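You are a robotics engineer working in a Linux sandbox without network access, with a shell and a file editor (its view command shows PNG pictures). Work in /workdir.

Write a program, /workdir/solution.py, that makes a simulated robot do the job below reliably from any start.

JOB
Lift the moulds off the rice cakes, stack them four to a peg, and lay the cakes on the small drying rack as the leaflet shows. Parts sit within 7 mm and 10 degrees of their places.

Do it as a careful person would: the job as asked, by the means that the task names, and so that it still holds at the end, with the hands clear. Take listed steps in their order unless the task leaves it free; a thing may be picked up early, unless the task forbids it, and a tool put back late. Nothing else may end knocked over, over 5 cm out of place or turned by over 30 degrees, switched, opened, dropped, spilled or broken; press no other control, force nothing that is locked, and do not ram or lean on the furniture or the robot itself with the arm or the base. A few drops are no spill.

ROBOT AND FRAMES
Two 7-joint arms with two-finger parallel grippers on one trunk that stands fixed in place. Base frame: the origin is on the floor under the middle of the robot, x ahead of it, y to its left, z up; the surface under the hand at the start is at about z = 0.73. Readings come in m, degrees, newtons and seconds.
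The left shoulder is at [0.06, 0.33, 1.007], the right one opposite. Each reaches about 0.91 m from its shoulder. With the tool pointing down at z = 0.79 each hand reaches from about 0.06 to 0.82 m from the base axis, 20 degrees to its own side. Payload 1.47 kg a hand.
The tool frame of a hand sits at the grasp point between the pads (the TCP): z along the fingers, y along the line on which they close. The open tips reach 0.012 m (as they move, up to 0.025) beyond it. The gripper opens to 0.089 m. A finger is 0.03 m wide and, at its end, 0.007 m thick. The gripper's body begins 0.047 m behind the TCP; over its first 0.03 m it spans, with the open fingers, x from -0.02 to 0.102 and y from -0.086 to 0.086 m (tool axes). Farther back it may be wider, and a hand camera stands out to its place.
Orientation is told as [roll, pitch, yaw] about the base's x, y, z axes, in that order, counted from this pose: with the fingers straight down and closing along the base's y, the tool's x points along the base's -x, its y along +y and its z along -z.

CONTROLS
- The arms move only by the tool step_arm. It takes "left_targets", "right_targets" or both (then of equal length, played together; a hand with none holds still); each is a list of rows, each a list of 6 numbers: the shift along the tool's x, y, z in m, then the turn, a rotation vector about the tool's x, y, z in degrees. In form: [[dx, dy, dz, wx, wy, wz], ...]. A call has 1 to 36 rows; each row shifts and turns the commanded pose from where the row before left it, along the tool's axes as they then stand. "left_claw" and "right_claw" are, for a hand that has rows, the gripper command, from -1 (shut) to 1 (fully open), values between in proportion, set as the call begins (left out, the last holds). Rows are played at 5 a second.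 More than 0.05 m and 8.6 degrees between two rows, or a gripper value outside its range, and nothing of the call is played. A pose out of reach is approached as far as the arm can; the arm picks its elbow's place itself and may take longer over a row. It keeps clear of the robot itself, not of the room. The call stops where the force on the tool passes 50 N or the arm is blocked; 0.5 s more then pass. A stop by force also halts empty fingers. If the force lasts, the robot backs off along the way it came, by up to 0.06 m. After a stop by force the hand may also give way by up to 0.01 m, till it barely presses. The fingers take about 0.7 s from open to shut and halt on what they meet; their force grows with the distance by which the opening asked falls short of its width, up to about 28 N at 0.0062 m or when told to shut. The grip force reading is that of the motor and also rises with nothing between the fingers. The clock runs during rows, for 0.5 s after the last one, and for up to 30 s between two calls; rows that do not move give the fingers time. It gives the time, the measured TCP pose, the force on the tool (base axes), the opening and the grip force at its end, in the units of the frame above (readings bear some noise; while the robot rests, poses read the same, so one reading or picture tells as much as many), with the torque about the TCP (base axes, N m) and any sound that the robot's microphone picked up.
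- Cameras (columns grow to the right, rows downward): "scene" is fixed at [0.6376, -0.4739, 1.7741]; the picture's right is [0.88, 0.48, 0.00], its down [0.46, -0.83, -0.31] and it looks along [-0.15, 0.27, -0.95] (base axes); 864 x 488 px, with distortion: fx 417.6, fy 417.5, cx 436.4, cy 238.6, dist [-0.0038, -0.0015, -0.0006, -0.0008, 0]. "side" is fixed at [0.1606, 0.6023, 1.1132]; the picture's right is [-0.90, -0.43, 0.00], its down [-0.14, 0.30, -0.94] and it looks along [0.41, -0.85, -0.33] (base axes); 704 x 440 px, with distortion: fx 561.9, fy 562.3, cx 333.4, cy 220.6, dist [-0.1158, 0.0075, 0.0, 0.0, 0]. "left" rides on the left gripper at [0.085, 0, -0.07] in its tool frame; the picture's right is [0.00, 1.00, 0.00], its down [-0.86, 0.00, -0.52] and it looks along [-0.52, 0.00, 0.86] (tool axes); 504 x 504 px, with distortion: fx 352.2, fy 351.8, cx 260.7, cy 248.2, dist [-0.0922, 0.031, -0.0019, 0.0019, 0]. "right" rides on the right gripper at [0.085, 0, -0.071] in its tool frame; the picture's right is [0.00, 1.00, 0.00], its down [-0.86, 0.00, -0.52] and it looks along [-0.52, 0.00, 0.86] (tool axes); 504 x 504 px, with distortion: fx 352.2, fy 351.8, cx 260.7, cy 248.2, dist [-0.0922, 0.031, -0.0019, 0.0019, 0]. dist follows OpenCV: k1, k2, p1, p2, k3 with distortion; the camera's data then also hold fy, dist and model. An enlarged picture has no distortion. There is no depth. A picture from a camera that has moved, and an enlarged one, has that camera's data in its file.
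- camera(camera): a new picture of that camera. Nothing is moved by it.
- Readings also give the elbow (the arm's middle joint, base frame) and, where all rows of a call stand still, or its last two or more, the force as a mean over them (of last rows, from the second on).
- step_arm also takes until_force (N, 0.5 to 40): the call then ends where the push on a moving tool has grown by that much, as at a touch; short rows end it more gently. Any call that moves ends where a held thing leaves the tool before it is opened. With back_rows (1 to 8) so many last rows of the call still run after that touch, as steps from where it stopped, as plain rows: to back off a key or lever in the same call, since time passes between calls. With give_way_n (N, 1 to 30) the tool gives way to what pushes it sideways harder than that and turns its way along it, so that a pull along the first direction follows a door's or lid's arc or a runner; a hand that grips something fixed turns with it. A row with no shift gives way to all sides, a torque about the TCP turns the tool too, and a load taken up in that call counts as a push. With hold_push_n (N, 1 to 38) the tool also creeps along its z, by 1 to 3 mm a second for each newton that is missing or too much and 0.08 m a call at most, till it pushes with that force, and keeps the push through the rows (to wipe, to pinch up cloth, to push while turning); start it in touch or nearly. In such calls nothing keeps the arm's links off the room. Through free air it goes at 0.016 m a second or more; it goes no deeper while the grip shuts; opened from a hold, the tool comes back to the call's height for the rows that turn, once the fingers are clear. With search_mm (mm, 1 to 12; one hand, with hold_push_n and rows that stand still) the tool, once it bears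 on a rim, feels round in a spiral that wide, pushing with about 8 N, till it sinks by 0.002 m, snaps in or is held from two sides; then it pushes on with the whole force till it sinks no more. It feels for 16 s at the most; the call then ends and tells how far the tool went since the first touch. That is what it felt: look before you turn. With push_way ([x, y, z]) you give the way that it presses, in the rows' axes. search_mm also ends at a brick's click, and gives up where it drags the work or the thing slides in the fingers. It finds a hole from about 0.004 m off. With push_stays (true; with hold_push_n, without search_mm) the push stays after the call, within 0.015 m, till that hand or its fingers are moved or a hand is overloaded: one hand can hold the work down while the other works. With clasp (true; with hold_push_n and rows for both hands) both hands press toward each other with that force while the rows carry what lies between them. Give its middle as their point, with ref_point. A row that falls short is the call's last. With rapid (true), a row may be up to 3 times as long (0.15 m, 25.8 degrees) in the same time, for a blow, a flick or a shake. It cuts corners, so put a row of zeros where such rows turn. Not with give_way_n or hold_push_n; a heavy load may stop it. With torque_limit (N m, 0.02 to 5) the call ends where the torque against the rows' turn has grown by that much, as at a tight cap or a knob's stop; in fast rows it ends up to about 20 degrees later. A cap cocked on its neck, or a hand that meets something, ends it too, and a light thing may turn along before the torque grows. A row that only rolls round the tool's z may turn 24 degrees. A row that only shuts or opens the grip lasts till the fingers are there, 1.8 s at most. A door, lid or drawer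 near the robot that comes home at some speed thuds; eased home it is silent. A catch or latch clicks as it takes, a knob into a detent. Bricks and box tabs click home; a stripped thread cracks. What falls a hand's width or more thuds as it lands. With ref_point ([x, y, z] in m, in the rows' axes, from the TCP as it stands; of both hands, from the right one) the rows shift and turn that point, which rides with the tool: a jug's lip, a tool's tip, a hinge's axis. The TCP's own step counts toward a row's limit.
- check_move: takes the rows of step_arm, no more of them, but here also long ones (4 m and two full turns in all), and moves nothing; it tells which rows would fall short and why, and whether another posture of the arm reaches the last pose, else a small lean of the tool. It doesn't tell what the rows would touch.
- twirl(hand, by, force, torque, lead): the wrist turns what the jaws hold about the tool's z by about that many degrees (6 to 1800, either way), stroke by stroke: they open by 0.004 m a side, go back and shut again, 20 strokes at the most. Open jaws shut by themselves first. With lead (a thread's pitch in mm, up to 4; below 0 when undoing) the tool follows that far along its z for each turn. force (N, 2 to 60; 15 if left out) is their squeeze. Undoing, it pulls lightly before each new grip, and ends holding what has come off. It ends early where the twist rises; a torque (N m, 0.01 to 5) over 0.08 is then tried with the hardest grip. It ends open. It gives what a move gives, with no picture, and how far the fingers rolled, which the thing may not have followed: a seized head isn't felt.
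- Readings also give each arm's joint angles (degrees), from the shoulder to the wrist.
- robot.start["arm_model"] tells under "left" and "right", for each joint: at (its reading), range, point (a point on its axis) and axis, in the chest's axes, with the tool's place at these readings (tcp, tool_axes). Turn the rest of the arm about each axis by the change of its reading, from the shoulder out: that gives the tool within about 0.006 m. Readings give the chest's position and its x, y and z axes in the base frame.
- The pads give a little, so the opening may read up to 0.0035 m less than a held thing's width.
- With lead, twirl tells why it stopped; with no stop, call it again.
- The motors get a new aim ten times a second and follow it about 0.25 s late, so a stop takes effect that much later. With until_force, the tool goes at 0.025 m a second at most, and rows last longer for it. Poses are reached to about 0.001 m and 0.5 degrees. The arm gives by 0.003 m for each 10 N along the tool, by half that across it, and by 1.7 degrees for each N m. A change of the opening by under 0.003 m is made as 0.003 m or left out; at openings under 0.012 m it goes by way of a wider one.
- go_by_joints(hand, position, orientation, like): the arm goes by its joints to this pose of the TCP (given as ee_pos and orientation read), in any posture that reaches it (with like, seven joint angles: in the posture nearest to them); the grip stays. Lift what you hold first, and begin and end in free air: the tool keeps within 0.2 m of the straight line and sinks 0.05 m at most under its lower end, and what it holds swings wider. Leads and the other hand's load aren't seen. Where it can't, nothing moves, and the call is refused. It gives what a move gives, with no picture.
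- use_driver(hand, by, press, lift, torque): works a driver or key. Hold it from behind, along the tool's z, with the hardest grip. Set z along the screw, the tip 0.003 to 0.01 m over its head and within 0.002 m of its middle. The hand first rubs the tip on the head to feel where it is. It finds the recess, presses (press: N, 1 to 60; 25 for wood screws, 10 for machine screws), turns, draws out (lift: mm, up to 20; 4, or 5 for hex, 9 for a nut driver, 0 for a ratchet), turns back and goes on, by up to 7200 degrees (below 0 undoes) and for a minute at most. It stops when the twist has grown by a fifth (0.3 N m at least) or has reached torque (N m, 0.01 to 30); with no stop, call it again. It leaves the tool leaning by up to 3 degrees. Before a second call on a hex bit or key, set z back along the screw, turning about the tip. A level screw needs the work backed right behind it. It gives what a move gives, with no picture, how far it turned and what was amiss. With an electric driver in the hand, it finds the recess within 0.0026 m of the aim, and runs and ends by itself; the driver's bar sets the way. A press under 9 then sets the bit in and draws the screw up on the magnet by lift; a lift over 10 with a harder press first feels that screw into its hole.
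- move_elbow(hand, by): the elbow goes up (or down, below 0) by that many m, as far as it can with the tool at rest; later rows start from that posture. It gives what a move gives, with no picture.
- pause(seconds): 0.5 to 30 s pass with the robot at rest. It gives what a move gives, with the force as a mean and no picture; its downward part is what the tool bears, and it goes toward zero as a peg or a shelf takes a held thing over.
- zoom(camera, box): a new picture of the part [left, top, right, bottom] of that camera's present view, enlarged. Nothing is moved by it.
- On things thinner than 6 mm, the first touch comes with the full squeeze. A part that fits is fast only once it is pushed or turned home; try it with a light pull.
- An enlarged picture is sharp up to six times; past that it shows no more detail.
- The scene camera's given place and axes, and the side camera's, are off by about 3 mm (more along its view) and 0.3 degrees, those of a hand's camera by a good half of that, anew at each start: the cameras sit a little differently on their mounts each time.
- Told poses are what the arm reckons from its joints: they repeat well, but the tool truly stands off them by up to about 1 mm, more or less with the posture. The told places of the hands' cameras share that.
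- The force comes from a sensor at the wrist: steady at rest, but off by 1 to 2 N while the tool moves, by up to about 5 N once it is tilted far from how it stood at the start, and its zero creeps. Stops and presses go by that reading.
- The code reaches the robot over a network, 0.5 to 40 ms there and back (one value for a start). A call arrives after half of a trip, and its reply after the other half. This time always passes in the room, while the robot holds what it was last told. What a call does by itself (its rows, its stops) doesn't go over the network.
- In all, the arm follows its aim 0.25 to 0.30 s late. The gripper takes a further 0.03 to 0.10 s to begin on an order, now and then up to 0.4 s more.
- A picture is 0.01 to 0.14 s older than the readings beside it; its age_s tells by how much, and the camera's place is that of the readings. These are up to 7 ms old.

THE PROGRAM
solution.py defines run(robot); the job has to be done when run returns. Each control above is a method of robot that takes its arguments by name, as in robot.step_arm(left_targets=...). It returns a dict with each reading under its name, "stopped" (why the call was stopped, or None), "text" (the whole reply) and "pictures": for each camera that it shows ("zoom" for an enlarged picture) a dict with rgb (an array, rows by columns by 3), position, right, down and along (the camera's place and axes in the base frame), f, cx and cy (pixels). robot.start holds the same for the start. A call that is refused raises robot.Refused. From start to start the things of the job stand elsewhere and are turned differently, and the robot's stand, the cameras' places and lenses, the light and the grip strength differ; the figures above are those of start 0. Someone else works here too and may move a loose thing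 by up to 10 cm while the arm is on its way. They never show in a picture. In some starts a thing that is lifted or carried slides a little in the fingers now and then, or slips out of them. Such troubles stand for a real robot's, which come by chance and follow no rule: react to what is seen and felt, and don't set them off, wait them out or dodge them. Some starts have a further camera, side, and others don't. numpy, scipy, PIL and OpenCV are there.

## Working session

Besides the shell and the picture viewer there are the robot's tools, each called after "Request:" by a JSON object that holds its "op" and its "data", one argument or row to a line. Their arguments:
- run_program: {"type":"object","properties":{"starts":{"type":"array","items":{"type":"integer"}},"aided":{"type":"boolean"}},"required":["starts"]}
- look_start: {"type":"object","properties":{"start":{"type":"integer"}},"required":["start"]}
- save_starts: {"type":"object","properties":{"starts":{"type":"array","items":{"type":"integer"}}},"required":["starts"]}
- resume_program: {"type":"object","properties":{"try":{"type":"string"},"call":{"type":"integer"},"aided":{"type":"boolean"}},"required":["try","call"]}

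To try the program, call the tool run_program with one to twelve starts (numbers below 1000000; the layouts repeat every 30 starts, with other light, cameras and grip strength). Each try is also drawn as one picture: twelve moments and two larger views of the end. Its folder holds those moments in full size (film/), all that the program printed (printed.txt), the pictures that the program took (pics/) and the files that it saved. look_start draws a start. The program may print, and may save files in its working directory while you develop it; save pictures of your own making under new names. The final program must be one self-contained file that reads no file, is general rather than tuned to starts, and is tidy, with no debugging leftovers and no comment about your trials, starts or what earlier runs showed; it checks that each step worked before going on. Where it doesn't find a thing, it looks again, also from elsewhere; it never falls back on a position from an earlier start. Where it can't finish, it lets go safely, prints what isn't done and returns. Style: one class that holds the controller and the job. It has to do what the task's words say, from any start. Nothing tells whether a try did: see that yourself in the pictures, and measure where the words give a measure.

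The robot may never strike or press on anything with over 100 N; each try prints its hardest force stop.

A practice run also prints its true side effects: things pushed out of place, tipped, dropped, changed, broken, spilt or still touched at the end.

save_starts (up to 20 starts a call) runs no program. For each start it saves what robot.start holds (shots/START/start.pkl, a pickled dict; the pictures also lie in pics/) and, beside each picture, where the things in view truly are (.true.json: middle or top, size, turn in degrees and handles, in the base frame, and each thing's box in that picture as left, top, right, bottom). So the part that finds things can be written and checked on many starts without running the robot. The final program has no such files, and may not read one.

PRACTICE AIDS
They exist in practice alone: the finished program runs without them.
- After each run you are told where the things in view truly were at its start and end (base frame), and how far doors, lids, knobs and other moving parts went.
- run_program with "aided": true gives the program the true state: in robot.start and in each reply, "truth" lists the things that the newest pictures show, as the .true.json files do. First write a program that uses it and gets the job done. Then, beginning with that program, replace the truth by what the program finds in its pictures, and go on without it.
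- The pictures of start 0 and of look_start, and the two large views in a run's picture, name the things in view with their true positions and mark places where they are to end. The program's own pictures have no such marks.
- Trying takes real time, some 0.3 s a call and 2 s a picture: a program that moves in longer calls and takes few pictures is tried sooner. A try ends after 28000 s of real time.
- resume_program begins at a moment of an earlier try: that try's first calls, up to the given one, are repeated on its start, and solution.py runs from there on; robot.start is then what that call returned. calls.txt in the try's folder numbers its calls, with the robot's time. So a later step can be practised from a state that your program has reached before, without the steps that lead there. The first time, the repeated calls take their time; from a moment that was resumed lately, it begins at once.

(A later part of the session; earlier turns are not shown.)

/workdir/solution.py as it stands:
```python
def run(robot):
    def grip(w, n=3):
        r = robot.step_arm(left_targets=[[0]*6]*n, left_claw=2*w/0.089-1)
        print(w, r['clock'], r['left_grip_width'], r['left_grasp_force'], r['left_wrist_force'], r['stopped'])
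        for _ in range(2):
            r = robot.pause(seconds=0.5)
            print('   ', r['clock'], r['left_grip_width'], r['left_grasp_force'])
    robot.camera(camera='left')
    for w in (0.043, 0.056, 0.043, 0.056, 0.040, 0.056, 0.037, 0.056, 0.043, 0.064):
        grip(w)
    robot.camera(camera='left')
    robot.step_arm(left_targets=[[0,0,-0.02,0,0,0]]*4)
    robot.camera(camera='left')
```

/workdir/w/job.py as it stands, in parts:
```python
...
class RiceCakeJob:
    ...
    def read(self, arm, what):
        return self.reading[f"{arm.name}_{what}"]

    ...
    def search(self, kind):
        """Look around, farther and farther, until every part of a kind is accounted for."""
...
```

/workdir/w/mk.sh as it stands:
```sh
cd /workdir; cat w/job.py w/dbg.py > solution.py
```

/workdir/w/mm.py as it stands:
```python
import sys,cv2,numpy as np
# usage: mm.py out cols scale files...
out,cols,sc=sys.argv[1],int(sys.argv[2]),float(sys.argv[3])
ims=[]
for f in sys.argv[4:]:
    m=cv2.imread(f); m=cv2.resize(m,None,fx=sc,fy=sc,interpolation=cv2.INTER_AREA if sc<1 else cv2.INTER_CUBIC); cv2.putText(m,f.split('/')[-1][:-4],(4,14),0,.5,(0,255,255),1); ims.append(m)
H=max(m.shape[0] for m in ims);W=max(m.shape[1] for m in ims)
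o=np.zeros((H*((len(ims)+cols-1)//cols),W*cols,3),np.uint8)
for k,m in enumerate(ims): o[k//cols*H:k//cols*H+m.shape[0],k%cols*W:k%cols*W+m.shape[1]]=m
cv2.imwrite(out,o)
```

View /tmp/a.png

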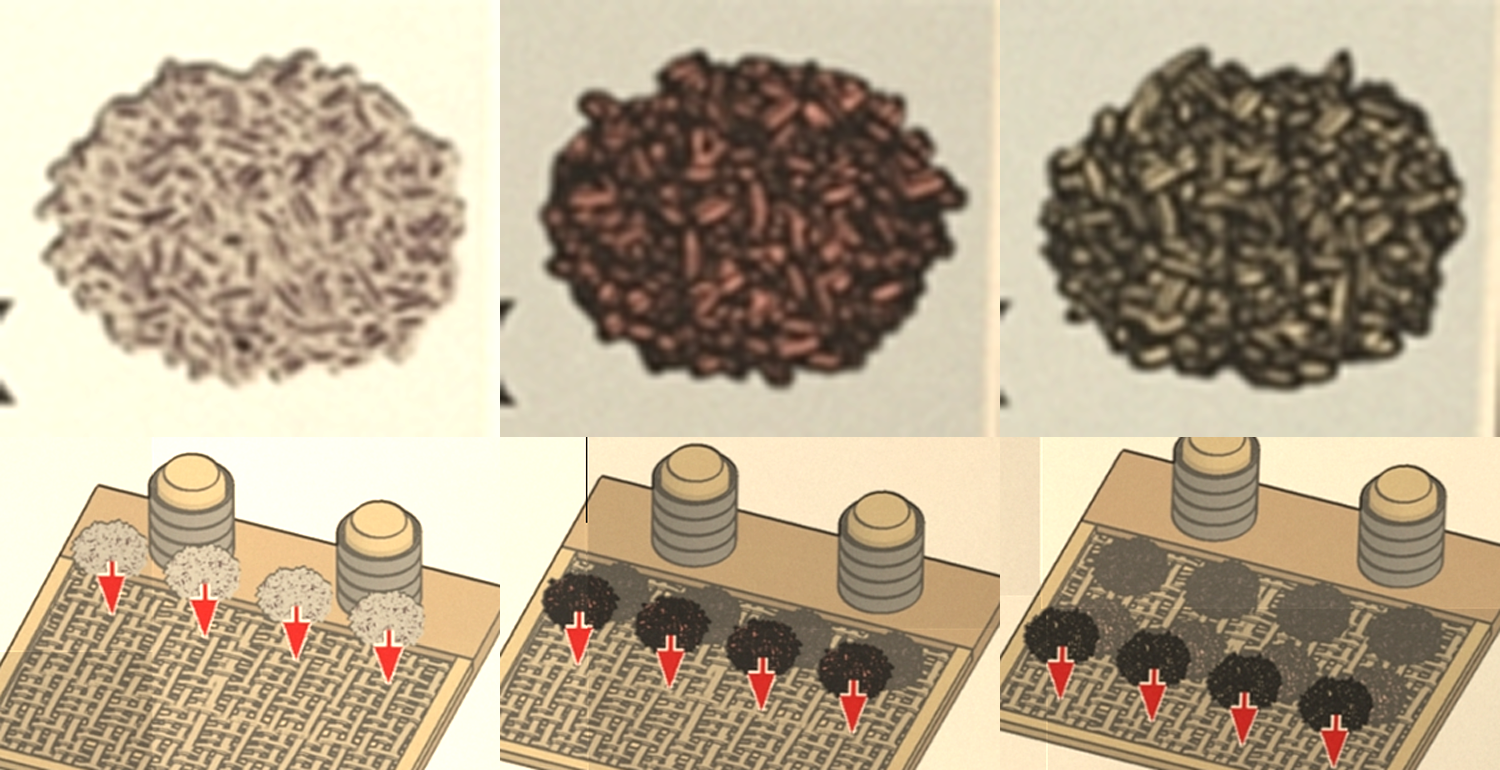

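```bash
cd /workdir; sh w/mk.sh; tail -2 solution.py; python -c "import ast;ast.parse(open('solution.py').read())"; cat w/sum.sh
```

```text
ZOOM = None
DROP, MAX_DROPS = 0.0, 5
# usage: sum.sh run-number
cd /workdir
for d in runs/$1_start*; do echo "== $d $(grep -c TRANSFER $d/log.txt) transfers; $(grep END $d/log.txt | cut -c1-12) $(cat $d/printed.txt | tail -2 | cut -c1-150)"; grep -n "DROP\|LOST\|SEARCH\|SET_ASIDE\|PLAN_CLEARING\|SURVEY (\|-> False\|Traceback\|held thing\|blocked\|50 N" $d/log.txt | sed -e 's/mv \(.\) t=\([0-9.]*\).*\(held thing\|blocked\|50 N\).*/mv \1 \2 \3/' | cut -c1-90 | head -${2:-12}; done
```

Request:
{"op": "run_program", "data": {
  "starts": [114,118,119,120,121,122,123,124,125,126]
}}

```text
start 114: the program ran to its end; ended at 753 s after 418 calls; force stops 0; side effects: none; picture: runs/024_start114/film.png
truly, at the start (base frame, m): small drying rack middle [0.479, -0.206, 0.776], turned -87.0 degrees; white rice cake middle [0.406, 0.144, 0.742], turned -80.0 degrees; pink rice cake middle [0.421, 0.06, 0.742], turned -13.0 degrees; black rice cake middle [0.49, 0.16, 0.742], turned 54.0 degrees; deep ring mould middle [0.49, 0.16, 0.74], turned -80.0 degrees; white rice cake middle [0.506, 0.075, 0.742], turned 121.0 degrees; deep ring mould middle [0.506, 0.075, 0.74], turned -80.0 degrees; pink rice cake middle [0.575, 0.175, 0.742], turned -172.0 degrees; deep ring mould middle [0.575, 0.175, 0.74], turned -80.0 degrees; black rice cake middle [0.59, 0.09, 0.742], turned -105.0 degrees; deep ring mould middle [0.59, 0.09, 0.74], turned -80.0 degrees; pink rice cake middle [0.377, -0.511, 0.742], turned -53.0 degrees; white rice cake middle [0.368, -0.596, 0.742], turned 14.0 degrees; white rice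 cake middle [0.462, -0.519, 0.742], turned 81.0 degrees; deep ring mould middle [0.462, -0.519, 0.74], turned -95.0 degrees; black rice cake middle [0.454, -0.605, 0.742], turned 148.0 degrees
truly, at the end (base frame, m): small drying rack middle [0.479, -0.206, 0.776], turned -87.0 degrees; white rice cake middle [0.382, -0.315, 0.753], turned -41.0 degrees; pink rice cake middle [0.444, -0.174, 0.753], turned -14.0 degrees; black rice cake middle [0.518, -0.309, 0.753], turned 45.0 degrees; deep ring mould middle [0.587, -0.131, 0.786], turned -77.0 degrees; white rice cake middle [0.372, -0.106, 0.753], turned 113.0 degrees; deep ring mould middle [0.594, -0.272, 0.786], turned -79.0 degrees; pink rice cake middle [0.44, -0.104, 0.753], turned -174.0 degrees; deep ring mould middle [0.593, -0.271, 0.756], turned -94.0 degrees; black rice cake middle [0.509, -0.101, 0.753], turned -72.0 degrees; deep ring mould middle [0.586, -0.131, 0.771], turned -82.0 degrees; pink rice cake middle [0.448, -0.243, 0.753], turned -56.0 degrees; white rice cake middle [0.375, -0.175, 0.753], turned -3.0 degrees; white rice cake middle [0.377, -0.246, 0.753], turned 53.0 degrees; deep ring mould middle [0.586, -0.131, 0.801], turned -95.0 degrees; black rice cake middle [0.515, -0.239, 0.753], turned 105.0 degrees
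All moulds are stacked and all cakes laid out.

start 118: the program ran to its end; ended at 820 s after 446 calls; force stops 0; side effects: none; picture: runs/024_start118/film.png
truly, at the start (base frame, m): small drying rack middle [0.481, -0.167, 0.776], turned -91.0 degrees; white rice cake middle [0.4, 0.237, 0.742], turned -108.0 degrees; pink rice cake middle [0.373, 0.155, 0.742], turned -41.0 degrees; black rice cake middle [0.481, 0.21, 0.742], turned 26.0 degrees; deep ring mould middle [0.481, 0.21, 0.74], turned -108.0 degrees; white rice cake middle [0.454, 0.128, 0.742], turned 93.0 degrees; deep ring mould middle [0.454, 0.128, 0.74], turned -108.0 degrees; pink rice cake middle [0.563, 0.183, 0.742], turned 160.0 degrees; deep ring mould middle [0.563, 0.183, 0.74], turned -108.0 degrees; black rice cake middle [0.536, 0.101, 0.742], turned -133.0 degrees; deep ring mould middle [0.536, 0.101, 0.74], turned -108.0 degrees; pink rice cake middle [0.41, -0.499, 0.742], turned -44.0 degrees; white rice cake middle [0.415, -0.585, 0.742], turned 23.0 degrees; white rice cake middle [0.496, -0.494, 0.742], turned 90.0 degrees; deep ring mould middle [0.496, -0.494, 0.74], turned -86.0 degrees; black rice cake middle [0.501, -0.58, 0.742], turned 157.0 degrees
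truly, at the end (base frame, m): small drying rack middle [0.481, -0.167, 0.776], turned -91.0 degrees; white rice cake middle [0.377, -0.27, 0.753], turned -140.0 degrees; pink rice cake middle [0.451, -0.061, 0.753], turned -42.0 degrees; black rice cake middle [0.517, -0.132, 0.753], turned 11.0 degrees; deep ring mould middle [0.593, -0.098, 0.801], turned -107.0 degrees; white rice cake middle [0.381, -0.061, 0.753], turned 69.0 degrees; deep ring mould middle [0.591, -0.239, 0.771], turned -110.0 degrees; pink rice cake middle [0.447, -0.201, 0.753], turned 159.0 degrees; deep ring mould middle [0.593, -0.099, 0.756], turned -99.0 degrees; black rice cake middle [0.518, -0.061, 0.753], turned -138.0 degrees; deep ring mould middle [0.591, -0.238, 0.786], turned -111.0 degrees; pink rice cake middle [0.447, -0.271, 0.753], turned -40.0 degrees; white rice cake middle [0.379, -0.199, 0.753], turned -2.0 degrees; white rice cake middle [0.38, -0.13, 0.753], turned 112.0 degrees; deep ring mould middle [0.59, -0.24, 0.801], turned -86.0 degrees; black rice cake middle [0.515, -0.271, 0.753], turned 155.0 degrees
All moulds are stacked and all cakes laid out.

start 119: the program ran to its end; ended at 783 s after 433 calls; force stops 0; side effects: none; picture: runs/024_start119/film.png
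truly, at the start (base frame, m): small drying rack middle [0.459, -0.222, 0.776], turned -83.0 degrees; white rice cake middle [0.434, 0.142, 0.742], turned -78.0 degrees; pink rice cake middle [0.452, 0.058, 0.742], turned -11.0 degrees; black rice cake middle [0.519, 0.159, 0.742], turned 56.0 degrees; deep ring mould middle [0.519, 0.159, 0.74], turned -78.0 degrees; white rice cake middle [0.536, 0.075, 0.742], turned 123.0 degrees; deep ring mould middle [0.536, 0.075, 0.74], turned -78.0 degrees; pink rice cake middle [0.603, 0.177, 0.742], turned -170.0 degrees; deep ring mould middle [0.603, 0.177, 0.74], turned -78.0 degrees; black rice cake middle [0.62, 0.092, 0.742], turned -103.0 degrees; deep ring mould middle [0.62, 0.092, 0.74], turned -78.0 degrees; pink rice cake middle [0.43, -0.515, 0.742], turned -51.0 degrees; white rice cake middle [0.425, -0.601, 0.742], turned 16.0 degrees; white rice cake middle [0.516, -0.52, 0.742], turned 83.0 degrees; deep ring mould middle [0.516, -0.52, 0.74], turned -93.0 degrees; black rice cake middle [0.511, -0.606, 0.742], turned 150.0 degrees
truly, at the end (base frame, m): small drying rack middle [0.459, -0.222, 0.776], turned -83.0 degrees; white rice cake middle [0.353, -0.201, 0.753], turned -60.0 degrees; pink rice cake middle [0.413, -0.123, 0.753], turned -28.0 degrees; black rice cake middle [0.497, -0.255, 0.753], turned 56.0 degrees; deep ring mould middle [0.577, -0.28, 0.801], turned -76.0 degrees; white rice cake middle [0.361, -0.271, 0.753], turned 140.0 degrees; deep ring mould middle [0.561, -0.141, 0.786], turned -79.0 degrees; pink rice cake middle [0.422, -0.193, 0.753], turned -173.0 degrees; deep ring mould middle [0.56, -0.14, 0.771], turned -98.0 degrees; black rice cake middle [0.483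, -0.116, 0.753], turned -158.0 degrees; deep ring mould middle [0.559, -0.139, 0.756], turned -73.0 degrees; pink rice cake middle [0.431, -0.263, 0.753], turned -52.0 degrees; white rice cake middle [0.345, -0.132, 0.753], turned -18.0 degrees; white rice cake middle [0.371, -0.34, 0.753], turned 81.0 degrees; deep ring mould middle [0.577, -0.279, 0.786], turned -96.0 degrees; black rice cake middle [0.491, -0.185, 0.753], turned 134.0 degrees
All moulds are stacked and all cakes laid out.

start 120: the program ran to its end; ended at 762 s after 423 calls; force stops 0; side effects: none; picture: runs/024_start120/film.png
truly, at the start (base frame, m): small drying rack middle [0.646, -0.18, 0.776], turned 90.0 degrees; white rice cake middle [0.477, 0.159, 0.742], turned -92.0 degrees; pink rice cake middle [0.474, 0.073, 0.742], turned -25.0 degrees; black rice cake middle [0.563, 0.156, 0.742], turned 42.0 degrees; deep ring mould middle [0.563, 0.156, 0.74], turned -92.0 degrees; white rice cake middle [0.56, 0.07, 0.742], turned 109.0 degrees; deep ring mould middle [0.56, 0.07, 0.74], turned -92.0 degrees; pink rice cake middle [0.649, 0.152, 0.742], turned 176.0 degrees; deep ring mould middle [0.649, 0.152, 0.74], turned -92.0 degrees; black rice cake middle [0.646, 0.067, 0.742], turned -117.0 degrees; deep ring mould middle [0.646, 0.067, 0.74], turned -92.0 degrees; pink rice cake middle [0.533, -0.43, 0.742], turned -55.0 degrees; white rice cake middle [0.522, -0.515, 0.742], turned 12.0 degrees; white rice cake middle [0.618, -0.441, 0.742], turned 79.0 degrees; deep ring mould middle [0.618, -0.441, 0.74], turned -97.0 degrees; black rice cake middle [0.608, -0.526, 0.742], turned 146.0 degrees
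truly, at the end (base frame, m): small drying rack middle [0.646, -0.18, 0.776], turned 90.0 degrees; white rice cake middle [0.751, -0.076, 0.753], turned -157.0 degrees; pink rice cake middle [0.682, -0.144, 0.753], turned -22.0 degrees; black rice cake middle [0.613, -0.284, 0.753], turned 40.0 degrees; deep ring mould middle [0.537, -0.25, 0.771], turned -89.0 degrees; white rice cake middle [0.75, -0.144, 0.753], turned 138.0 degrees; deep ring mould middle [0.537, -0.252, 0.756], turned -92.0 degrees; pink rice cake middle [0.681, -0.076, 0.753], turned 176.0 degrees; deep ring mould middle [0.537, -0.112, 0.786], turned -95.0 degrees; black rice cake middle [0.612, -0.075, 0.753], turned -70.0 degrees; deep ring mould middle [0.537, -0.111, 0.756], turned -93.0 degrees; pink rice cake middle [0.682, -0.214, 0.753], turned -56.0 degrees; white rice cake middle [0.751, -0.285, 0.753], turned -24.0 degrees; white rice cake middle [0.75, -0.214, 0.753], turned 128.0 degrees; deep ring mould middle [0.538, -0.251, 0.786], turned -99.0 degrees; black rice cake middle [0.613, -0.145, 0.753], turned 117.0 degrees
All moulds are stacked and all cakes laid out.

start 121: the program ran to its end; ended at 772 s after 438 calls; force stops 0; side effects: none; picture: runs/024_start121/film.png
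truly, at the start (base frame, m): small drying rack middle [0.487, -0.229, 0.776], turned -79.0 degrees; white rice cake middle [0.352, 0.151, 0.742], turned -78.0 degrees; pink rice cake middle [0.37, 0.067, 0.742], turned -11.0 degrees; black rice cake middle [0.436, 0.169, 0.742], turned 56.0 degrees; deep ring mould middle [0.436, 0.169, 0.74], turned -78.0 degrees; white rice cake middle [0.454, 0.085, 0.742], turned 123.0 degrees; deep ring mould middle [0.454, 0.085, 0.74], turned -78.0 degrees; pink rice cake middle [0.52, 0.187, 0.742], turned -170.0 degrees; deep ring mould middle [0.52, 0.187, 0.74], turned -78.0 degrees; black rice cake middle [0.538, 0.103, 0.742], turned -103.0 degrees; deep ring mould middle [0.538, 0.103, 0.74], turned -78.0 degrees; pink rice cake middle [0.361, -0.527, 0.742], turned -50.0 degrees; white rice cake middle [0.357, -0.612, 0.742], turned 17.0 degrees; white rice cake middle [0.447, -0.53, 0.742], turned 84.0 degrees; deep ring mould middle [0.447, -0.53, 0.74], turned -92.0 degrees; black rice cake middle [0.443, -0.616, 0.742], turned 151.0 degrees
truly, at the end (base frame, m): small drying rack middle [0.487, -0.229, 0.776], turned -79.0 degrees; white rice cake middle [0.378, -0.215, 0.753], turned -99.0 degrees; pink rice cake middle [0.474, -0.338, 0.753], turned -28.0 degrees; black rice cake middle [0.54, -0.324, 0.753], turned 74.0 degrees; deep ring mould middle [0.609, -0.277, 0.801], turned -81.0 degrees; white rice cake middle [0.367, -0.146, 0.753], turned 70.0 degrees; deep ring mould middle [0.582, -0.14, 0.801], turned -75.0 degrees; pink rice cake middle [0.461, -0.271, 0.753], turned -172.0 degrees; deep ring mould middle [0.608, -0.277, 0.756], turned -82.0 degrees; black rice cake middle [0.5, -0.12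, 0.753], turned -105.0 degrees; deep ring mould middle [0.581, -0.139, 0.771], turned -78.0 degrees; pink rice cake middle [0.447, -0.202, 0.753], turned -52.0 degrees; white rice cake middle [0.405, -0.351, 0.753], turned -19.0 degrees; white rice cake middle [0.395, -0.284, 0.753], turned 126.0 degrees; deep ring mould middle [0.581, -0.139, 0.786], turned -90.0 degrees; black rice cake middle [0.514, -0.188, 0.753], turned 131.0 degrees
All moulds are stacked and all cakes laid out.

start 122: the program ran to its end; ended at 754 s after 419 calls; force stops 0; side effects: none; picture: runs/024_start122/film.png
truly, at the start (base frame, m): small drying rack middle [0.546, -0.197, 0.776], turned -93.0 degrees; white rice cake middle [0.411, 0.153, 0.742], turned -80.0 degrees; pink rice cake middle [0.426, 0.068, 0.742], turned -13.0 degrees; black rice cake middle [0.496, 0.168, 0.742], turned 54.0 degrees; deep ring mould middle [0.496, 0.168, 0.74], turned -80.0 degrees; white rice cake middle [0.51, 0.083, 0.742], turned 121.0 degrees; deep ring mould middle [0.51, 0.083, 0.74], turned -80.0 degrees; pink rice cake middle [0.581, 0.182, 0.742], turned -172.0 degrees; deep ring mould middle [0.581, 0.182, 0.74], turned -80.0 degrees; black rice cake middle [0.595, 0.097, 0.742], turned -105.0 degrees; deep ring mould middle [0.595, 0.097, 0.74], turned -80.0 degrees; pink rice cake middle [0.444, -0.504, 0.742], turned -48.0 degrees; white rice cake middle [0.444, -0.59, 0.742], turned 19.0 degrees; white rice cake middle [0.53, -0.504, 0.742], turned 86.0 degrees; deep ring mould middle [0.53, -0.504, 0.74], turned -90.0 degrees; black rice cake middle [0.53, -0.59, 0.742], turned 153.0 degrees
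truly, at the end (base frame, m): small drying rack middle [0.546, -0.197, 0.776], turned -93.0 degrees; white rice cake middle [0.448, -0.088, 0.753], turned -50.0 degrees; pink rice cake middle [0.506, -0.3, 0.753], turned -12.0 degrees; black rice cake middle [0.583, -0.164, 0.753], turned 15.0 degrees; deep ring mould middle [0.658, -0.134, 0.801], turned -81.0 degrees; white rice cake middle [0.438, -0.298, 0.753], turned 113.0 degrees; deep ring mould middle [0.652, -0.273, 0.801], turned -80.0 degrees; pink rice cake middle [0.517, -0.091, 0.753], turned -177.0 degrees; deep ring mould middle [0.658, -0.133, 0.771], turned -107.0 degrees; black rice cake middle [0.578, -0.234, 0.753], turned -111.0 degrees; deep ring mould middle [0.66, -0.133, 0.756], turned -86.0 degrees; pink rice cake middle [0.513, -0.161, 0.753], turned -48.0 degrees; white rice cake middle [0.444, -0.158, 0.753], turned -6.0 degrees; white rice cake middle [0.441, -0.227, 0.753], turned 53.0 degrees; deep ring mould middle [0.659, -0.133, 0.786], turned -97.0 degrees; black rice cake middle [0.585, -0.095, 0.753], turned 87.0 degrees
All moulds are stacked and all cakes laid out.

start 123: the program ran to its end; ended at 753 s after 418 calls; force stops 0; side effects: none; picture: runs/024_start123/film.png
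truly, at the start (base frame, m): small drying rack middle [0.589, -0.227, 0.776], turned -95.0 degrees; white rice cake middle [0.426, 0.126, 0.742], turned -91.0 degrees; pink rice cake middle [0.424, 0.04, 0.742], turned -24.0 degrees; black rice cake middle [0.511, 0.125, 0.742], turned 43.0 degrees; deep ring mould middle [0.511, 0.125, 0.74], turned -91.0 degrees; white rice cake middle [0.51, 0.039, 0.742], turned 110.0 degrees; deep ring mould middle [0.51, 0.039, 0.74], turned -91.0 degrees; pink rice cake middle [0.597, 0.124, 0.742], turned 177.0 degrees; deep ring mould middle [0.597, 0.124, 0.74], turned -91.0 degrees; black rice cake middle [0.596, 0.038, 0.742], turned -116.0 degrees; deep ring mould middle [0.596, 0.038, 0.74], turned -91.0 degrees; pink rice cake middle [0.465, -0.519, 0.742], turned -39.0 degrees; white rice cake middle [0.479, -0.604, 0.742], turned 28.0 degrees; white rice cake middle [0.55, -0.506, 0.742], turned 95.0 degrees; deep ring mould middle [0.55, -0.506, 0.74], turned -81.0 degrees; black rice cake middle [0.564, -0.59, 0.742], turned 162.0 degrees
truly, at the end (base frame, m): small drying rack middle [0.589, -0.227, 0.776], turned -95.0 degrees; white rice cake middle [0.497, -0.115, 0.753], turned -138.0 degrees; pink rice cake middle [0.546, -0.329, 0.753], turned 28.0 degrees; black rice cake middle [0.616, -0.335, 0.753], turned 43.0 degrees; deep ring mould middle [0.705, -0.166, 0.771], turned -92.0 degrees; white rice cake middle [0.488, -0.184, 0.753], turned 75.0 degrees; deep ring mould middle [0.694, -0.306, 0.771], turned -91.0 degrees; pink rice cake middle [0.564, -0.12, 0.753], turned 172.0 degrees; deep ring mould middle [0.693, -0.307, 0.756], turned -91.0 degrees; black rice cake middle [0.62, -0.265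, 0.753], turned -62.0 degrees; deep ring mould middle [0.705, -0.167, 0.756], turned -89.0 degrees; pink rice cake middle [0.551, -0.26, 0.753], turned -43.0 degrees; white rice cake middle [0.477, -0.323, 0.753], turned -36.0 degrees; white rice cake middle [0.483, -0.255, 0.753], turned 103.0 degrees; deep ring mould middle [0.693, -0.306, 0.801], turned -82.0 degrees; black rice cake middle [0.628, -0.196, 0.753], turned 114.0 degrees
All moulds are stacked and all cakes laid out.

start 124: the program ran to its end; ended at 835 s after 452 calls; force stops 0; side effects: none; picture: runs/024_start124/film.png
truly, at the start (base frame, m): small drying rack middle [0.375, -0.232, 0.776], turned 96.0 degrees; white rice cake middle [0.298, 0.157, 0.742], turned -87.0 degrees; pink rice cake middle [0.303, 0.071, 0.742], turned -20.0 degrees; black rice cake middle [0.384, 0.162, 0.742], turned 47.0 degrees; deep ring mould middle [0.384, 0.162, 0.74], turned -87.0 degrees; white rice cake middle [0.389, 0.076, 0.742], turned 114.0 degrees; deep ring mould middle [0.389, 0.076, 0.74], turned -87.0 degrees; pink rice cake middle [0.47, 0.167, 0.742], turned -179.0 degrees; deep ring mould middle [0.47, 0.167, 0.74], turned -87.0 degrees; black rice cake middle [0.475, 0.081, 0.742], turned -112.0 degrees; deep ring mould middle [0.475, 0.081, 0.74], turned -87.0 degrees; pink rice cake middle [0.299, -0.496, 0.742], turned -47.0 degrees; white rice cake middle [0.3, -0.582, 0.742], turned 20.0 degrees; white rice cake middle [0.385, -0.495, 0.742], turned 87.0 degrees; deep ring mould middle [0.385, -0.495, 0.74], turned -89.0 degrees; black rice cake middle [0.386, -0.581, 0.742], turned 154.0 degrees
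truly, at the end (base frame, m): small drying rack middle [0.375, -0.232, 0.776], turned 96.0 degrees; white rice cake middle [0.475, -0.184, 0.753], turned -64.0 degrees; pink rice cake middle [0.407, -0.193, 0.753], turned -19.0 degrees; black rice cake middle [0.353, -0.338, 0.753], turned 49.0 degrees; deep ring mould middle [0.274, -0.313, 0.801], turned -101.0 degrees; white rice cake middle [0.467, -0.116, 0.753], turned 64.0 degrees; deep ring mould middle [0.274, -0.314, 0.771], turned -98.0 degrees; pink rice cake middle [0.414, -0.263, 0.753], turned 180.0 degrees; deep ring mould middle [0.273, -0.314, 0.786], turned -98.0 degrees; black rice cake middle [0.327, -0.13, 0.753], turned -164.0 degrees; deep ring mould middle [0.257, -0.175, 0.771], turned -80.0 degrees; pink rice cake middle [0.422, -0.331, 0.753], turned -59.0 degrees; white rice cake middle [0.489, -0.323, 0.753], turned -16.0 degrees; white rice cake middle [0.484, -0.254, 0.753], turned 153.0 degrees; deep ring mould middle [0.272, -0.315, 0.756], turned -93.0 degrees; black rice cake middle [0.337, -0.2, 0.753], turned 119.0 degrees
All moulds are stacked and all cakes laid out.

start 125: the program ran to its end; ended at 767 s after 424 calls; force stops 0; side effects: none; picture: runs/024_start125/film.png
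truly, at the start (base frame, m): small drying rack middle [0.456, -0.126, 0.776], turned -99.0 degrees; white rice cake middle [0.451, 0.261, 0.742], turned -100.0 degrees; pink rice cake middle [0.436, 0.176, 0.742], turned -33.0 degrees; black rice cake middle [0.536, 0.246, 0.742], turned 34.0 degrees; deep ring mould middle [0.536, 0.246, 0.74], turned -100.0 degrees; white rice cake middle [0.521, 0.161, 0.742], turned 101.0 degrees; deep ring mould middle [0.521, 0.161, 0.74], turned -100.0 degrees; pink rice cake middle [0.62, 0.231, 0.742], turned 168.0 degrees; deep ring mould middle [0.62, 0.231, 0.74], turned -100.0 degrees; black rice cake middle [0.606, 0.147, 0.742], turned -125.0 degrees; deep ring mould middle [0.606, 0.147, 0.74], turned -100.0 degrees; pink rice cake middle [0.394, -0.402, 0.742], turned -57.0 degrees; white rice cake middle [0.381, -0.487, 0.742], turned 10.0 degrees; white rice cake middle [0.479, -0.416, 0.742], turned 77.0 degrees; deep ring mould middle [0.479, -0.416, 0.74], turned -99.0 degrees; black rice cake middle [0.465, -0.5, 0.742], turned 144.0 degrees
truly, at the end (base frame, m): small drying rack middle [0.456, -0.126, 0.776], turned -99.0 degrees; white rice cake middle [0.371, -0.007, 0.753], turned -145.0 degrees; pink rice cake middle [0.418, -0.156, 0.753], turned -30.0 degrees; black rice cake middle [0.485, -0.167, 0.753], turned 18.0 degrees; deep ring mould middle [0.576, -0.074, 0.801], turned -99.0 degrees; white rice cake middle [0.348, -0.144, 0.753], turned 79.0 degrees; deep ring mould middle [0.577, -0.075, 0.771], turned -68.0 degrees; pink rice cake middle [0.429, -0.086, 0.753], turned 168.0 degrees; deep ring mould middle [0.576, -0.074, 0.786], turned -120.0 degrees; black rice cake middle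 [0.507, -0.029, 0.753], turned -78.0 degrees; deep ring mould middle [0.554, -0.212, 0.786], turned -113.0 degrees; pink rice cake middle [0.407, -0.223, 0.753], turned -66.0 degrees; white rice cake middle [0.338, -0.213, 0.753], turned 13.0 degrees; white rice cake middle [0.361, -0.076, 0.753], turned 98.0 degrees; deep ring mould middle [0.577, -0.076, 0.756], turned -53.0 degrees; black rice cake middle [0.497, -0.097, 0.753], turned 110.0 degrees
All moulds are stacked and all cakes laid out.

start 126: the program ran to its end; ended at 774 s after 435 calls; force stops 0; side effects: none; picture: runs/024_start126/film.png
truly, at the start (base frame, m): small drying rack middle [0.511, -0.223, 0.776], turned -170.0 degrees; white rice cake middle [0.41, 0.149, 0.742], turned -90.0 degrees; pink rice cake middle [0.409, 0.063, 0.742], turned -23.0 degrees; black rice cake middle [0.496, 0.149, 0.742], turned 44.0 degrees; deep ring mould middle [0.496, 0.149, 0.74], turned -90.0 degrees; white rice cake middle [0.495, 0.063, 0.742], turned 111.0 degrees; deep ring mould middle [0.495, 0.063, 0.74], turned -90.0 degrees; pink rice cake middle [0.582, 0.149, 0.742], turned 178.0 degrees; deep ring mould middle [0.582, 0.149, 0.74], turned -90.0 degrees; black rice cake middle [0.581, 0.063, 0.742], turned -115.0 degrees; deep ring mould middle [0.581, 0.063, 0.74], turned -90.0 degrees; pink rice cake middle [0.47, -0.527, 0.742], turned -44.0 degrees; white rice cake middle [0.476, -0.613, 0.742], turned 23.0 degrees; white rice cake middle [0.556, -0.522, 0.742], turned 90.0 degrees; deep ring mould middle [0.556, -0.522, 0.74], turned -86.0 degrees; black rice cake middle [0.562, -0.607, 0.742], turned 157.0 degrees
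truly, at the end (base frame, m): small drying rack middle [0.511, -0.223, 0.776], turned -170.0 degrees; white rice cake middle [0.458, -0.125, 0.753], turned -70.0 degrees; pink rice cake middle [0.538, -0.182, 0.753], turned -24.0 degrees; black rice cake middle [0.551, -0.251, 0.753], turned 43.0 degrees; deep ring mould middle [0.6, -0.32, 0.771], turned -91.0 degrees; white rice cake middle [0.39, -0.138, 0.753], turned 114.0 degrees; deep ring mould middle [0.461, -0.344, 0.756], turned -88.0 degrees; pink rice cake middle [0.403, -0.207, 0.753], turned 169.0 degrees; deep ring mould middle [0.462, -0.344, 0.771], turned -89.0 degrees; black rice cake middle [0.414, -0.274, 0.753], turned -113.0 degrees; deep ring mould middle [0.6, -0.321, 0.756], turned -109.0 degrees; pink rice cake middle [0.47, -0.194, 0.753], turned -46.0 degrees; white rice cake middle [0.527, -0.112, 0.753], turned 46.0 degrees; white rice cake middle [0.595, -0.101, 0.753], turned 87.0 degrees; deep ring mould middle [0.6, -0.319, 0.801], turned -87.0 degrees; black rice cake middle [0.619, -0.239, 0.753], turned 153.0 degrees
All moulds are stacked and all cakes laid out.
```

```bash
cd /workdir; sh w/sum.sh 024 14 | grep -v "held thing"; grep -H "in hand" runs/024*/log.txt | python3 -c "
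import sys,re
import numpy as np
n=0
for l in sys.stdin:
    m=re.findall(r'\[([^\]]*)\]',l)
    a,b=[np.array(x.split(),float) for x in m[:2]]
    n+=1
    if np.abs(a-b)[:3].max()>3 or abs(a[3:]-b[3:]).max()>3: print(l.strip()[5:])
print(n)
"; grep -h "RESULT seen" runs/024*/log.txt | python3 -c "
import sys,re,numpy as np
E=[np.hypot(*map(float,m.groups())) for l in sys.stdin for m in [re.search(r'\[ *(-?[\d.]+) *, *(-?[\d.]+) *\]',l)] if m]
print(len(E),np.percentile(E,[50,90,99,100]))"; cat w/chk.py
```

```text
== runs/024_start114 20 transfers; END 753.3 [( All moulds are stacked and all cakes laid out.
== runs/024_start118 21 transfers; END 820.1 [( All moulds are stacked and all cakes laid out.
== runs/024_start119 21 transfers; END 782.7 [( All moulds are stacked and all cakes laid out.
492:LOST pink
493:  pick -> False 
494:SURVEY (array([0.452, 0.056]),)
== runs/024_start120 20 transfers; END 761.7 [( All moulds are stacked and all cakes laid out.
== runs/024_start121 22 transfers; END 771.9 [( All moulds are stacked and all cakes laid out.
367:  approach -> False 
368:  pick -> False 
369:SURVEY (array([0.436, 0.169]),)
506:LOST pink
507:  pick -> False 
508:SURVEY (array([0.37 , 0.067]),)
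== runs/024_start122 20 transfers; END 754.2 [( All moulds are stacked and all cakes laid out.
== runs/024_start123 20 transfers; END 752.8 [( All moulds are stacked and all cakes laid out.
== runs/024_start124 21 transfers; END 834.6 [( All moulds are stacked and all cakes laid out.
== runs/024_start125 20 transfers; END 767.2 [( All moulds are stacked and all cakes laid out.
== runs/024_start126 21 transfers; END 773.9 [( All moulds are stacked and all cakes laid out.
289:LOST black
290:  pick -> False 
291:SURVEY (array([ 0.561, -0.608]),)
160
122 [1.42126704 2.41764148 2.9892631  3.        ]
import sys,numpy as np
ROW=dict(b=34.5,p=-34.5,w=-104); COL=np.array([-104.5,-35,35,104.5])
for l in open(sys.argv[1]):
    n,r,*parts=l.strip().split(';'); x,y,a=map(float,r.split()); a=np.radians(a); R=np.array([[np.cos(a),-np.sin(a)],[np.sin(a),np.cos(a)]]); C=[];M=[];used=set()
    for p in parts:
        k,*v=p.split(); v=np.array(v,float); q=(v[:2]-(x,y))@R
        if k=='m': M.append(np.hypot(abs(q[0])-70,q[1]-110)); key=(q[0]>0,v[2]); assert v[2] in (756,771,786,801)
        else: c=abs(COL-q[0]).argmin(); C.append(np.hypot(q[0]-COL[c],q[1]-ROW[k])); key=(k,c)
        assert key not in used; used.add(key)
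    print(n,len(C),'cakes max %.1f'%max(C),len(M),'moulds max %.1f'%max(M))
```

```bash
cd /workdir/runs; f(){ sed -n "$2p" 024_start$1/log.txt | sed 's/J\[.*\] {/{/' | cut -c1-190; echo; }; f 119 481,494; f 121 358,369; f 121 496,507; f 126 279,290; grep -n "RESULT" 024_start118/log.txt 024_start124/log.txt | grep -E "[3-9]\.[0-9]" | cut -c1-120
```

```text
TRANSFER pink [0.451 0.054] off [-0.1  0.  17.1] left cost 6.4 pose [  0.451   0.055   0.759 234.772  -4.   ] slot [-0.104 -0.035] t=575.0
    mv l t=579.2 [  0.451   0.055   0.86  234.772  -4.   ] ok err[-0.2 -0.3  1.6] F[0.8, 0.4, 0.5] w0.0645 g0.1 {'opening': 0.064}  
  look 90 approach left
    mv l t=583.8 [  0.453   0.058   0.783 234.772  -4.   ] ok err[-0.6 -0.7  1.6] F[0.4, 0.4, 0.0] w0.064 g0.1 {'guard': 3.0, 'step': 0.012}  
  look 91 approach left
    mv l t=586.7 [  0.454   0.058   0.757 234.772  -4.   ] ok err[-0.1 -0.8  2. ] F[0.6, 0.5, -0.1] w0.064 g0.1 {'guard': 3.0, 'step': 0.004}  
  approach -> True 
    mv l t=588.3 [  0.454   0.058   0.757 234.772  -4.   ] ok err[-0.  -0.7  2.5] F[-0.3, 1.1, 3.0] w0.0428 g16.8 {'opening': 0.043}  
    jaws w0.0435 g5.1 F[1.0, 0.5, 0.1]
    mv l t=590.6 [  0.454   0.058   0.783 234.772  -4.   ] SHORT err[-0.4 -0.5  0.9] F[0.6, 0.9, 0.1] w0.0452 g0.0 {'step': 0.008} stopped in row 5 (left hand): the held thing left the tool;
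  look 92 check_load left
LOST pink
  pick -> False 
SURVEY (array([0.452, 0.056]),)

    weave fit 0.70 shift [0. 0.] 0.0
    parts + black[ 0.5  -0.12] 
  RESULT seen [array([-0.7,  0.6])] true []
TRANSFER black [0.435 0.166] off [ 0.   0.  16.1] right cost 8.4 pose [  0.435   0.166   0.758 187.939   0.   ] slot [0.104 0.035] t=424.1
    mv r t=427.4 [  0.435   0.166   0.86  187.939   0.   ] ok err[ 0.2  0.5 -0.5] F[-0.4, 0.2, 0.2] w0.0636 g0.0 {'opening': 0.064}  
  look 66 approach right
    mv r t=432.0 [  0.436   0.169   0.785 187.939   0.   ] ok err[ 0.   0.1 -0.1] F[-0.4, 0.1, 0.1] w0.0636 g0.0 {'guard': 3.0, 'step': 0.012}  
  look 67 approach right
    parts + black[0.421 0.141] - black[0.436 0.169]
  approach -> False 
  pick -> False 
SURVEY (array([0.436, 0.169]),)

    mv r t=570.1 [  0.37    0.067   0.86  239.568   0.   ] ok err[-0.5  0.3 -1. ] F[-0.5, 0.5, 0.0] w0.0645 g0.1 {'opening': 0.064}  
  look 93 approach right
    mv r t=574.6 [  0.371   0.067   0.785 239.568   0.   ] ok err[-0.2 -0.1 -0.8] F[-0.6, 0.4, -0.1] w0.0645 g0.0 {'guard': 3.0, 'step': 0.012}  
  look 94 approach right
    mv r t=577.5 [  0.37    0.067   0.759 239.568   0.   ] ok err[-0.1  0.  -0.4] F[-0.4, 0.6, -0.1] w0.0645 g0.1 {'guard': 3.0, 'step': 0.004}  
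  approach -> True 
    mv r t=579.6 [  0.37    0.067   0.759 239.568   0.   ] ok err[-0.3  0.1 -0.5] F[-0.5, 0.7, -0.1] w0.0528 g0.3 {'opening': 0.043}  
    jaws w0.0441 g9.7 F[-0.6, 0.2, 0.8]
    mv r t=581.7 [  0.37    0.067   0.785 239.568   0.   ] SHORT err[-0.4 -0.1 -6.6] F[-1.0, 0.9, 0.0] w0.0423 g0.1 {'step': 0.008} stopped in row 4 (right hand): the held thing left the too
  look 95 check_load right
LOST pink
  pick -> False 

    mv r t=334.1 [  0.558  -0.61    0.86  255.64    0.   ] ok err[-0.5 -0.5 -0.6] F[0.6, 0.0, -0.2] w0.0639 g0.3 {'opening': 0.064}  
  look 48 approach right
    mv r t=338.8 [  0.562  -0.606   0.785 255.64    0.   ] ok err[-0.5  0.4 -0.5] F[0.6, 0.2, -0.2] w0.0639 g0.0 {'guard': 3.0, 'step': 0.012}  
  look 49 approach right
    mv r t=341.7 [  0.561  -0.608   0.759 255.64    0.   ] ok err[ 0.3 -0.1 -0.6] F[0.3, 0.1, -0.1] w0.0639 g0.0 {'guard': 3.0, 'step': 0.004}  
  approach -> True 
    mv r t=343.1 [  0.561  -0.608   0.759 255.64    0.   ] ok err[ 0.4 -0.2 -0.1] F[0.1, 0.1, 0.9] w0.0439 g2.0 {'opening': 0.043}  
    jaws w0.0439 g2.0 F[0.1, -0.1, 1.5]
    mv r t=346.9 [  0.561  -0.608   0.785 255.64    0.   ] SHORT err[-0.5 -0.1 -0.3] F[0.5, 0.1, -0.2] w0.0428 g0.0 {'step': 0.008} stopped in row 6 (right hand): the held thing left the too
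  look 50 check_load right
LOST black
  pick -> False 
```

```bash
cd /workdir/runs; python - <<'E'
import glob,re
for f in sorted(glob.glob('0[12]*/log.txt')):
    L=open(f).read().split('\n')
    for n,l in enumerate(L):
        if l.startswith('LOST') and not any('DROP' in x for x in L[max(0,n-8):n]):
            mv=[x for x in L[max(0,n-8):n] if ' mv ' in x or 'jaws' in x][-3:]
            t=[x for x in L[:n] if x.startswith('TRANSFER')]
            print(f[:-8],l,'#',len(t),'ASKEW' in t[-1], ' | '.join(re.sub(r'.*?( -?[\d.]+) +[\d.-]+ +[\d.-]+ *\] (ok|SHORT) err\[.*? (-?[\d.]+) *\].*( w[\d.]+ g[\d.]+).*?(row \d+|$).*',r'z\1 \2 \3\4 \5',x)[:60].strip() for x in mv))
E
python ../w/mm.py /tmp/a.png 3 1 024_start119/091_*.jpg 024_start121/094_*.jpg 024_start126/049_*.jpg 024_start119/092_*.jpg 024_start121/095_*.jpg 024_start126/050_*.jpg
```

```text
014_start18 LOST black # 12 False z 0.786 ok -0.7 w0.0439 g2.2 | z 0.86 ok -0.3 w0.0439 g1.7 | z 0.86 SHORT -0.4 w0.0428 g0.0 row 9
015_start29 LOST pink # 15 False z 0.759 ok 0.5 w0.0429 g4.2 | jaws w0.0429 g3.4 F[-0.2, -0.5, 3.1] | z 0.785 SHORT -0.8 w0.0432 g0.1 row 6
017_start26 LOST black # 20 True z 0.777 ok -0.3 w0.0428 g0.1 | jaws w0.0428 g0.0 F[-0.2, 0.8, 0.2] | z 0.86 ok -0.4 w0.0428 g0.0
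018_start20 LOST white # 24 False jaws w0.0429 g0.0 F[-0.1, -1.2, 0.8] | z 0.86 ok 0.2 w0.0429 g0.1 | z 0.796 ok 0.6 w0.0429 g0.1
018_start23 LOST mould # 14 True z 0.86 ok -1.7 w0.0573 g18.3 | z 0.77 SHORT 27.9 w0.0573 g19.0 row 20 | z 0.86 SHORT 0. w0.0554 g12.7 row 4
018_start23 LOST pink # 27 True z 0.779 ok 0. w0.0429 g0.3 | jaws w0.0429 g0.2 F[-2.5, -0.1, 1.8] | z 0.86 ok 0.1 w0.0425 g0.1
018_start26 LOST black # 18 False z 0.78 ok 1.1 w0.0437 g1.6 | jaws w0.0437 g1.3 F[-1.0, 2.3, 2.7] | z 0.86 SHORT -32.4 w0.0428 g0.2 row 3
018_start26 LOST black # 19 False z 0.78 ok 0.7 w0.0441 g2.2 | jaws w0.0441 g2.3 F[-0.6, 1.9, 2.6] | z 0.86 SHORT -39.4 w0.0428 g0.1 row 3
018_start26 LOST black # 20 False z 0.781 ok -0. w0.0437 g1.7 | jaws w0.0437 g1.4 F[-0.2, 1.3, 0.4] | z 0.86 SHORT -38.9 w0.0428 g0.0 row 3
021_start111 LOST white # 17 False z 0.759 ok -0.2 w0.044 g2.5 | jaws w0.044 g2.7 F[-0.1, -0.2, 0.9] | z 0.785 SHORT -1.3 w0.0429 g0.2 row 6
024_start119 LOST pink # 16 False z 0.757 ok 2.5 w0.0428 g16.8 | jaws w0.0435 g5.1 F[1.0, 0.5, 0.1] | z 0.783 SHORT 0.9 w0.0452 g0.0 row 5
024_start121 LOST pink # 17 False z 0.759 ok -0.5 w0.0528 g0.3 | jaws w0.0441 g9.7 F[-0.6, 0.2, 0.8] | z 0.785 SHORT -6.6 w0.0423 g0.1 row 4
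024_start126 LOST black # 9 False z 0.759 ok -0.1 w0.0439 g2.0 | jaws w0.0439 g2.0 F[0.1, -0.1, 1.5] | z 0.785 SHORT -0.3 w0.0428 g0.0 row 6
```

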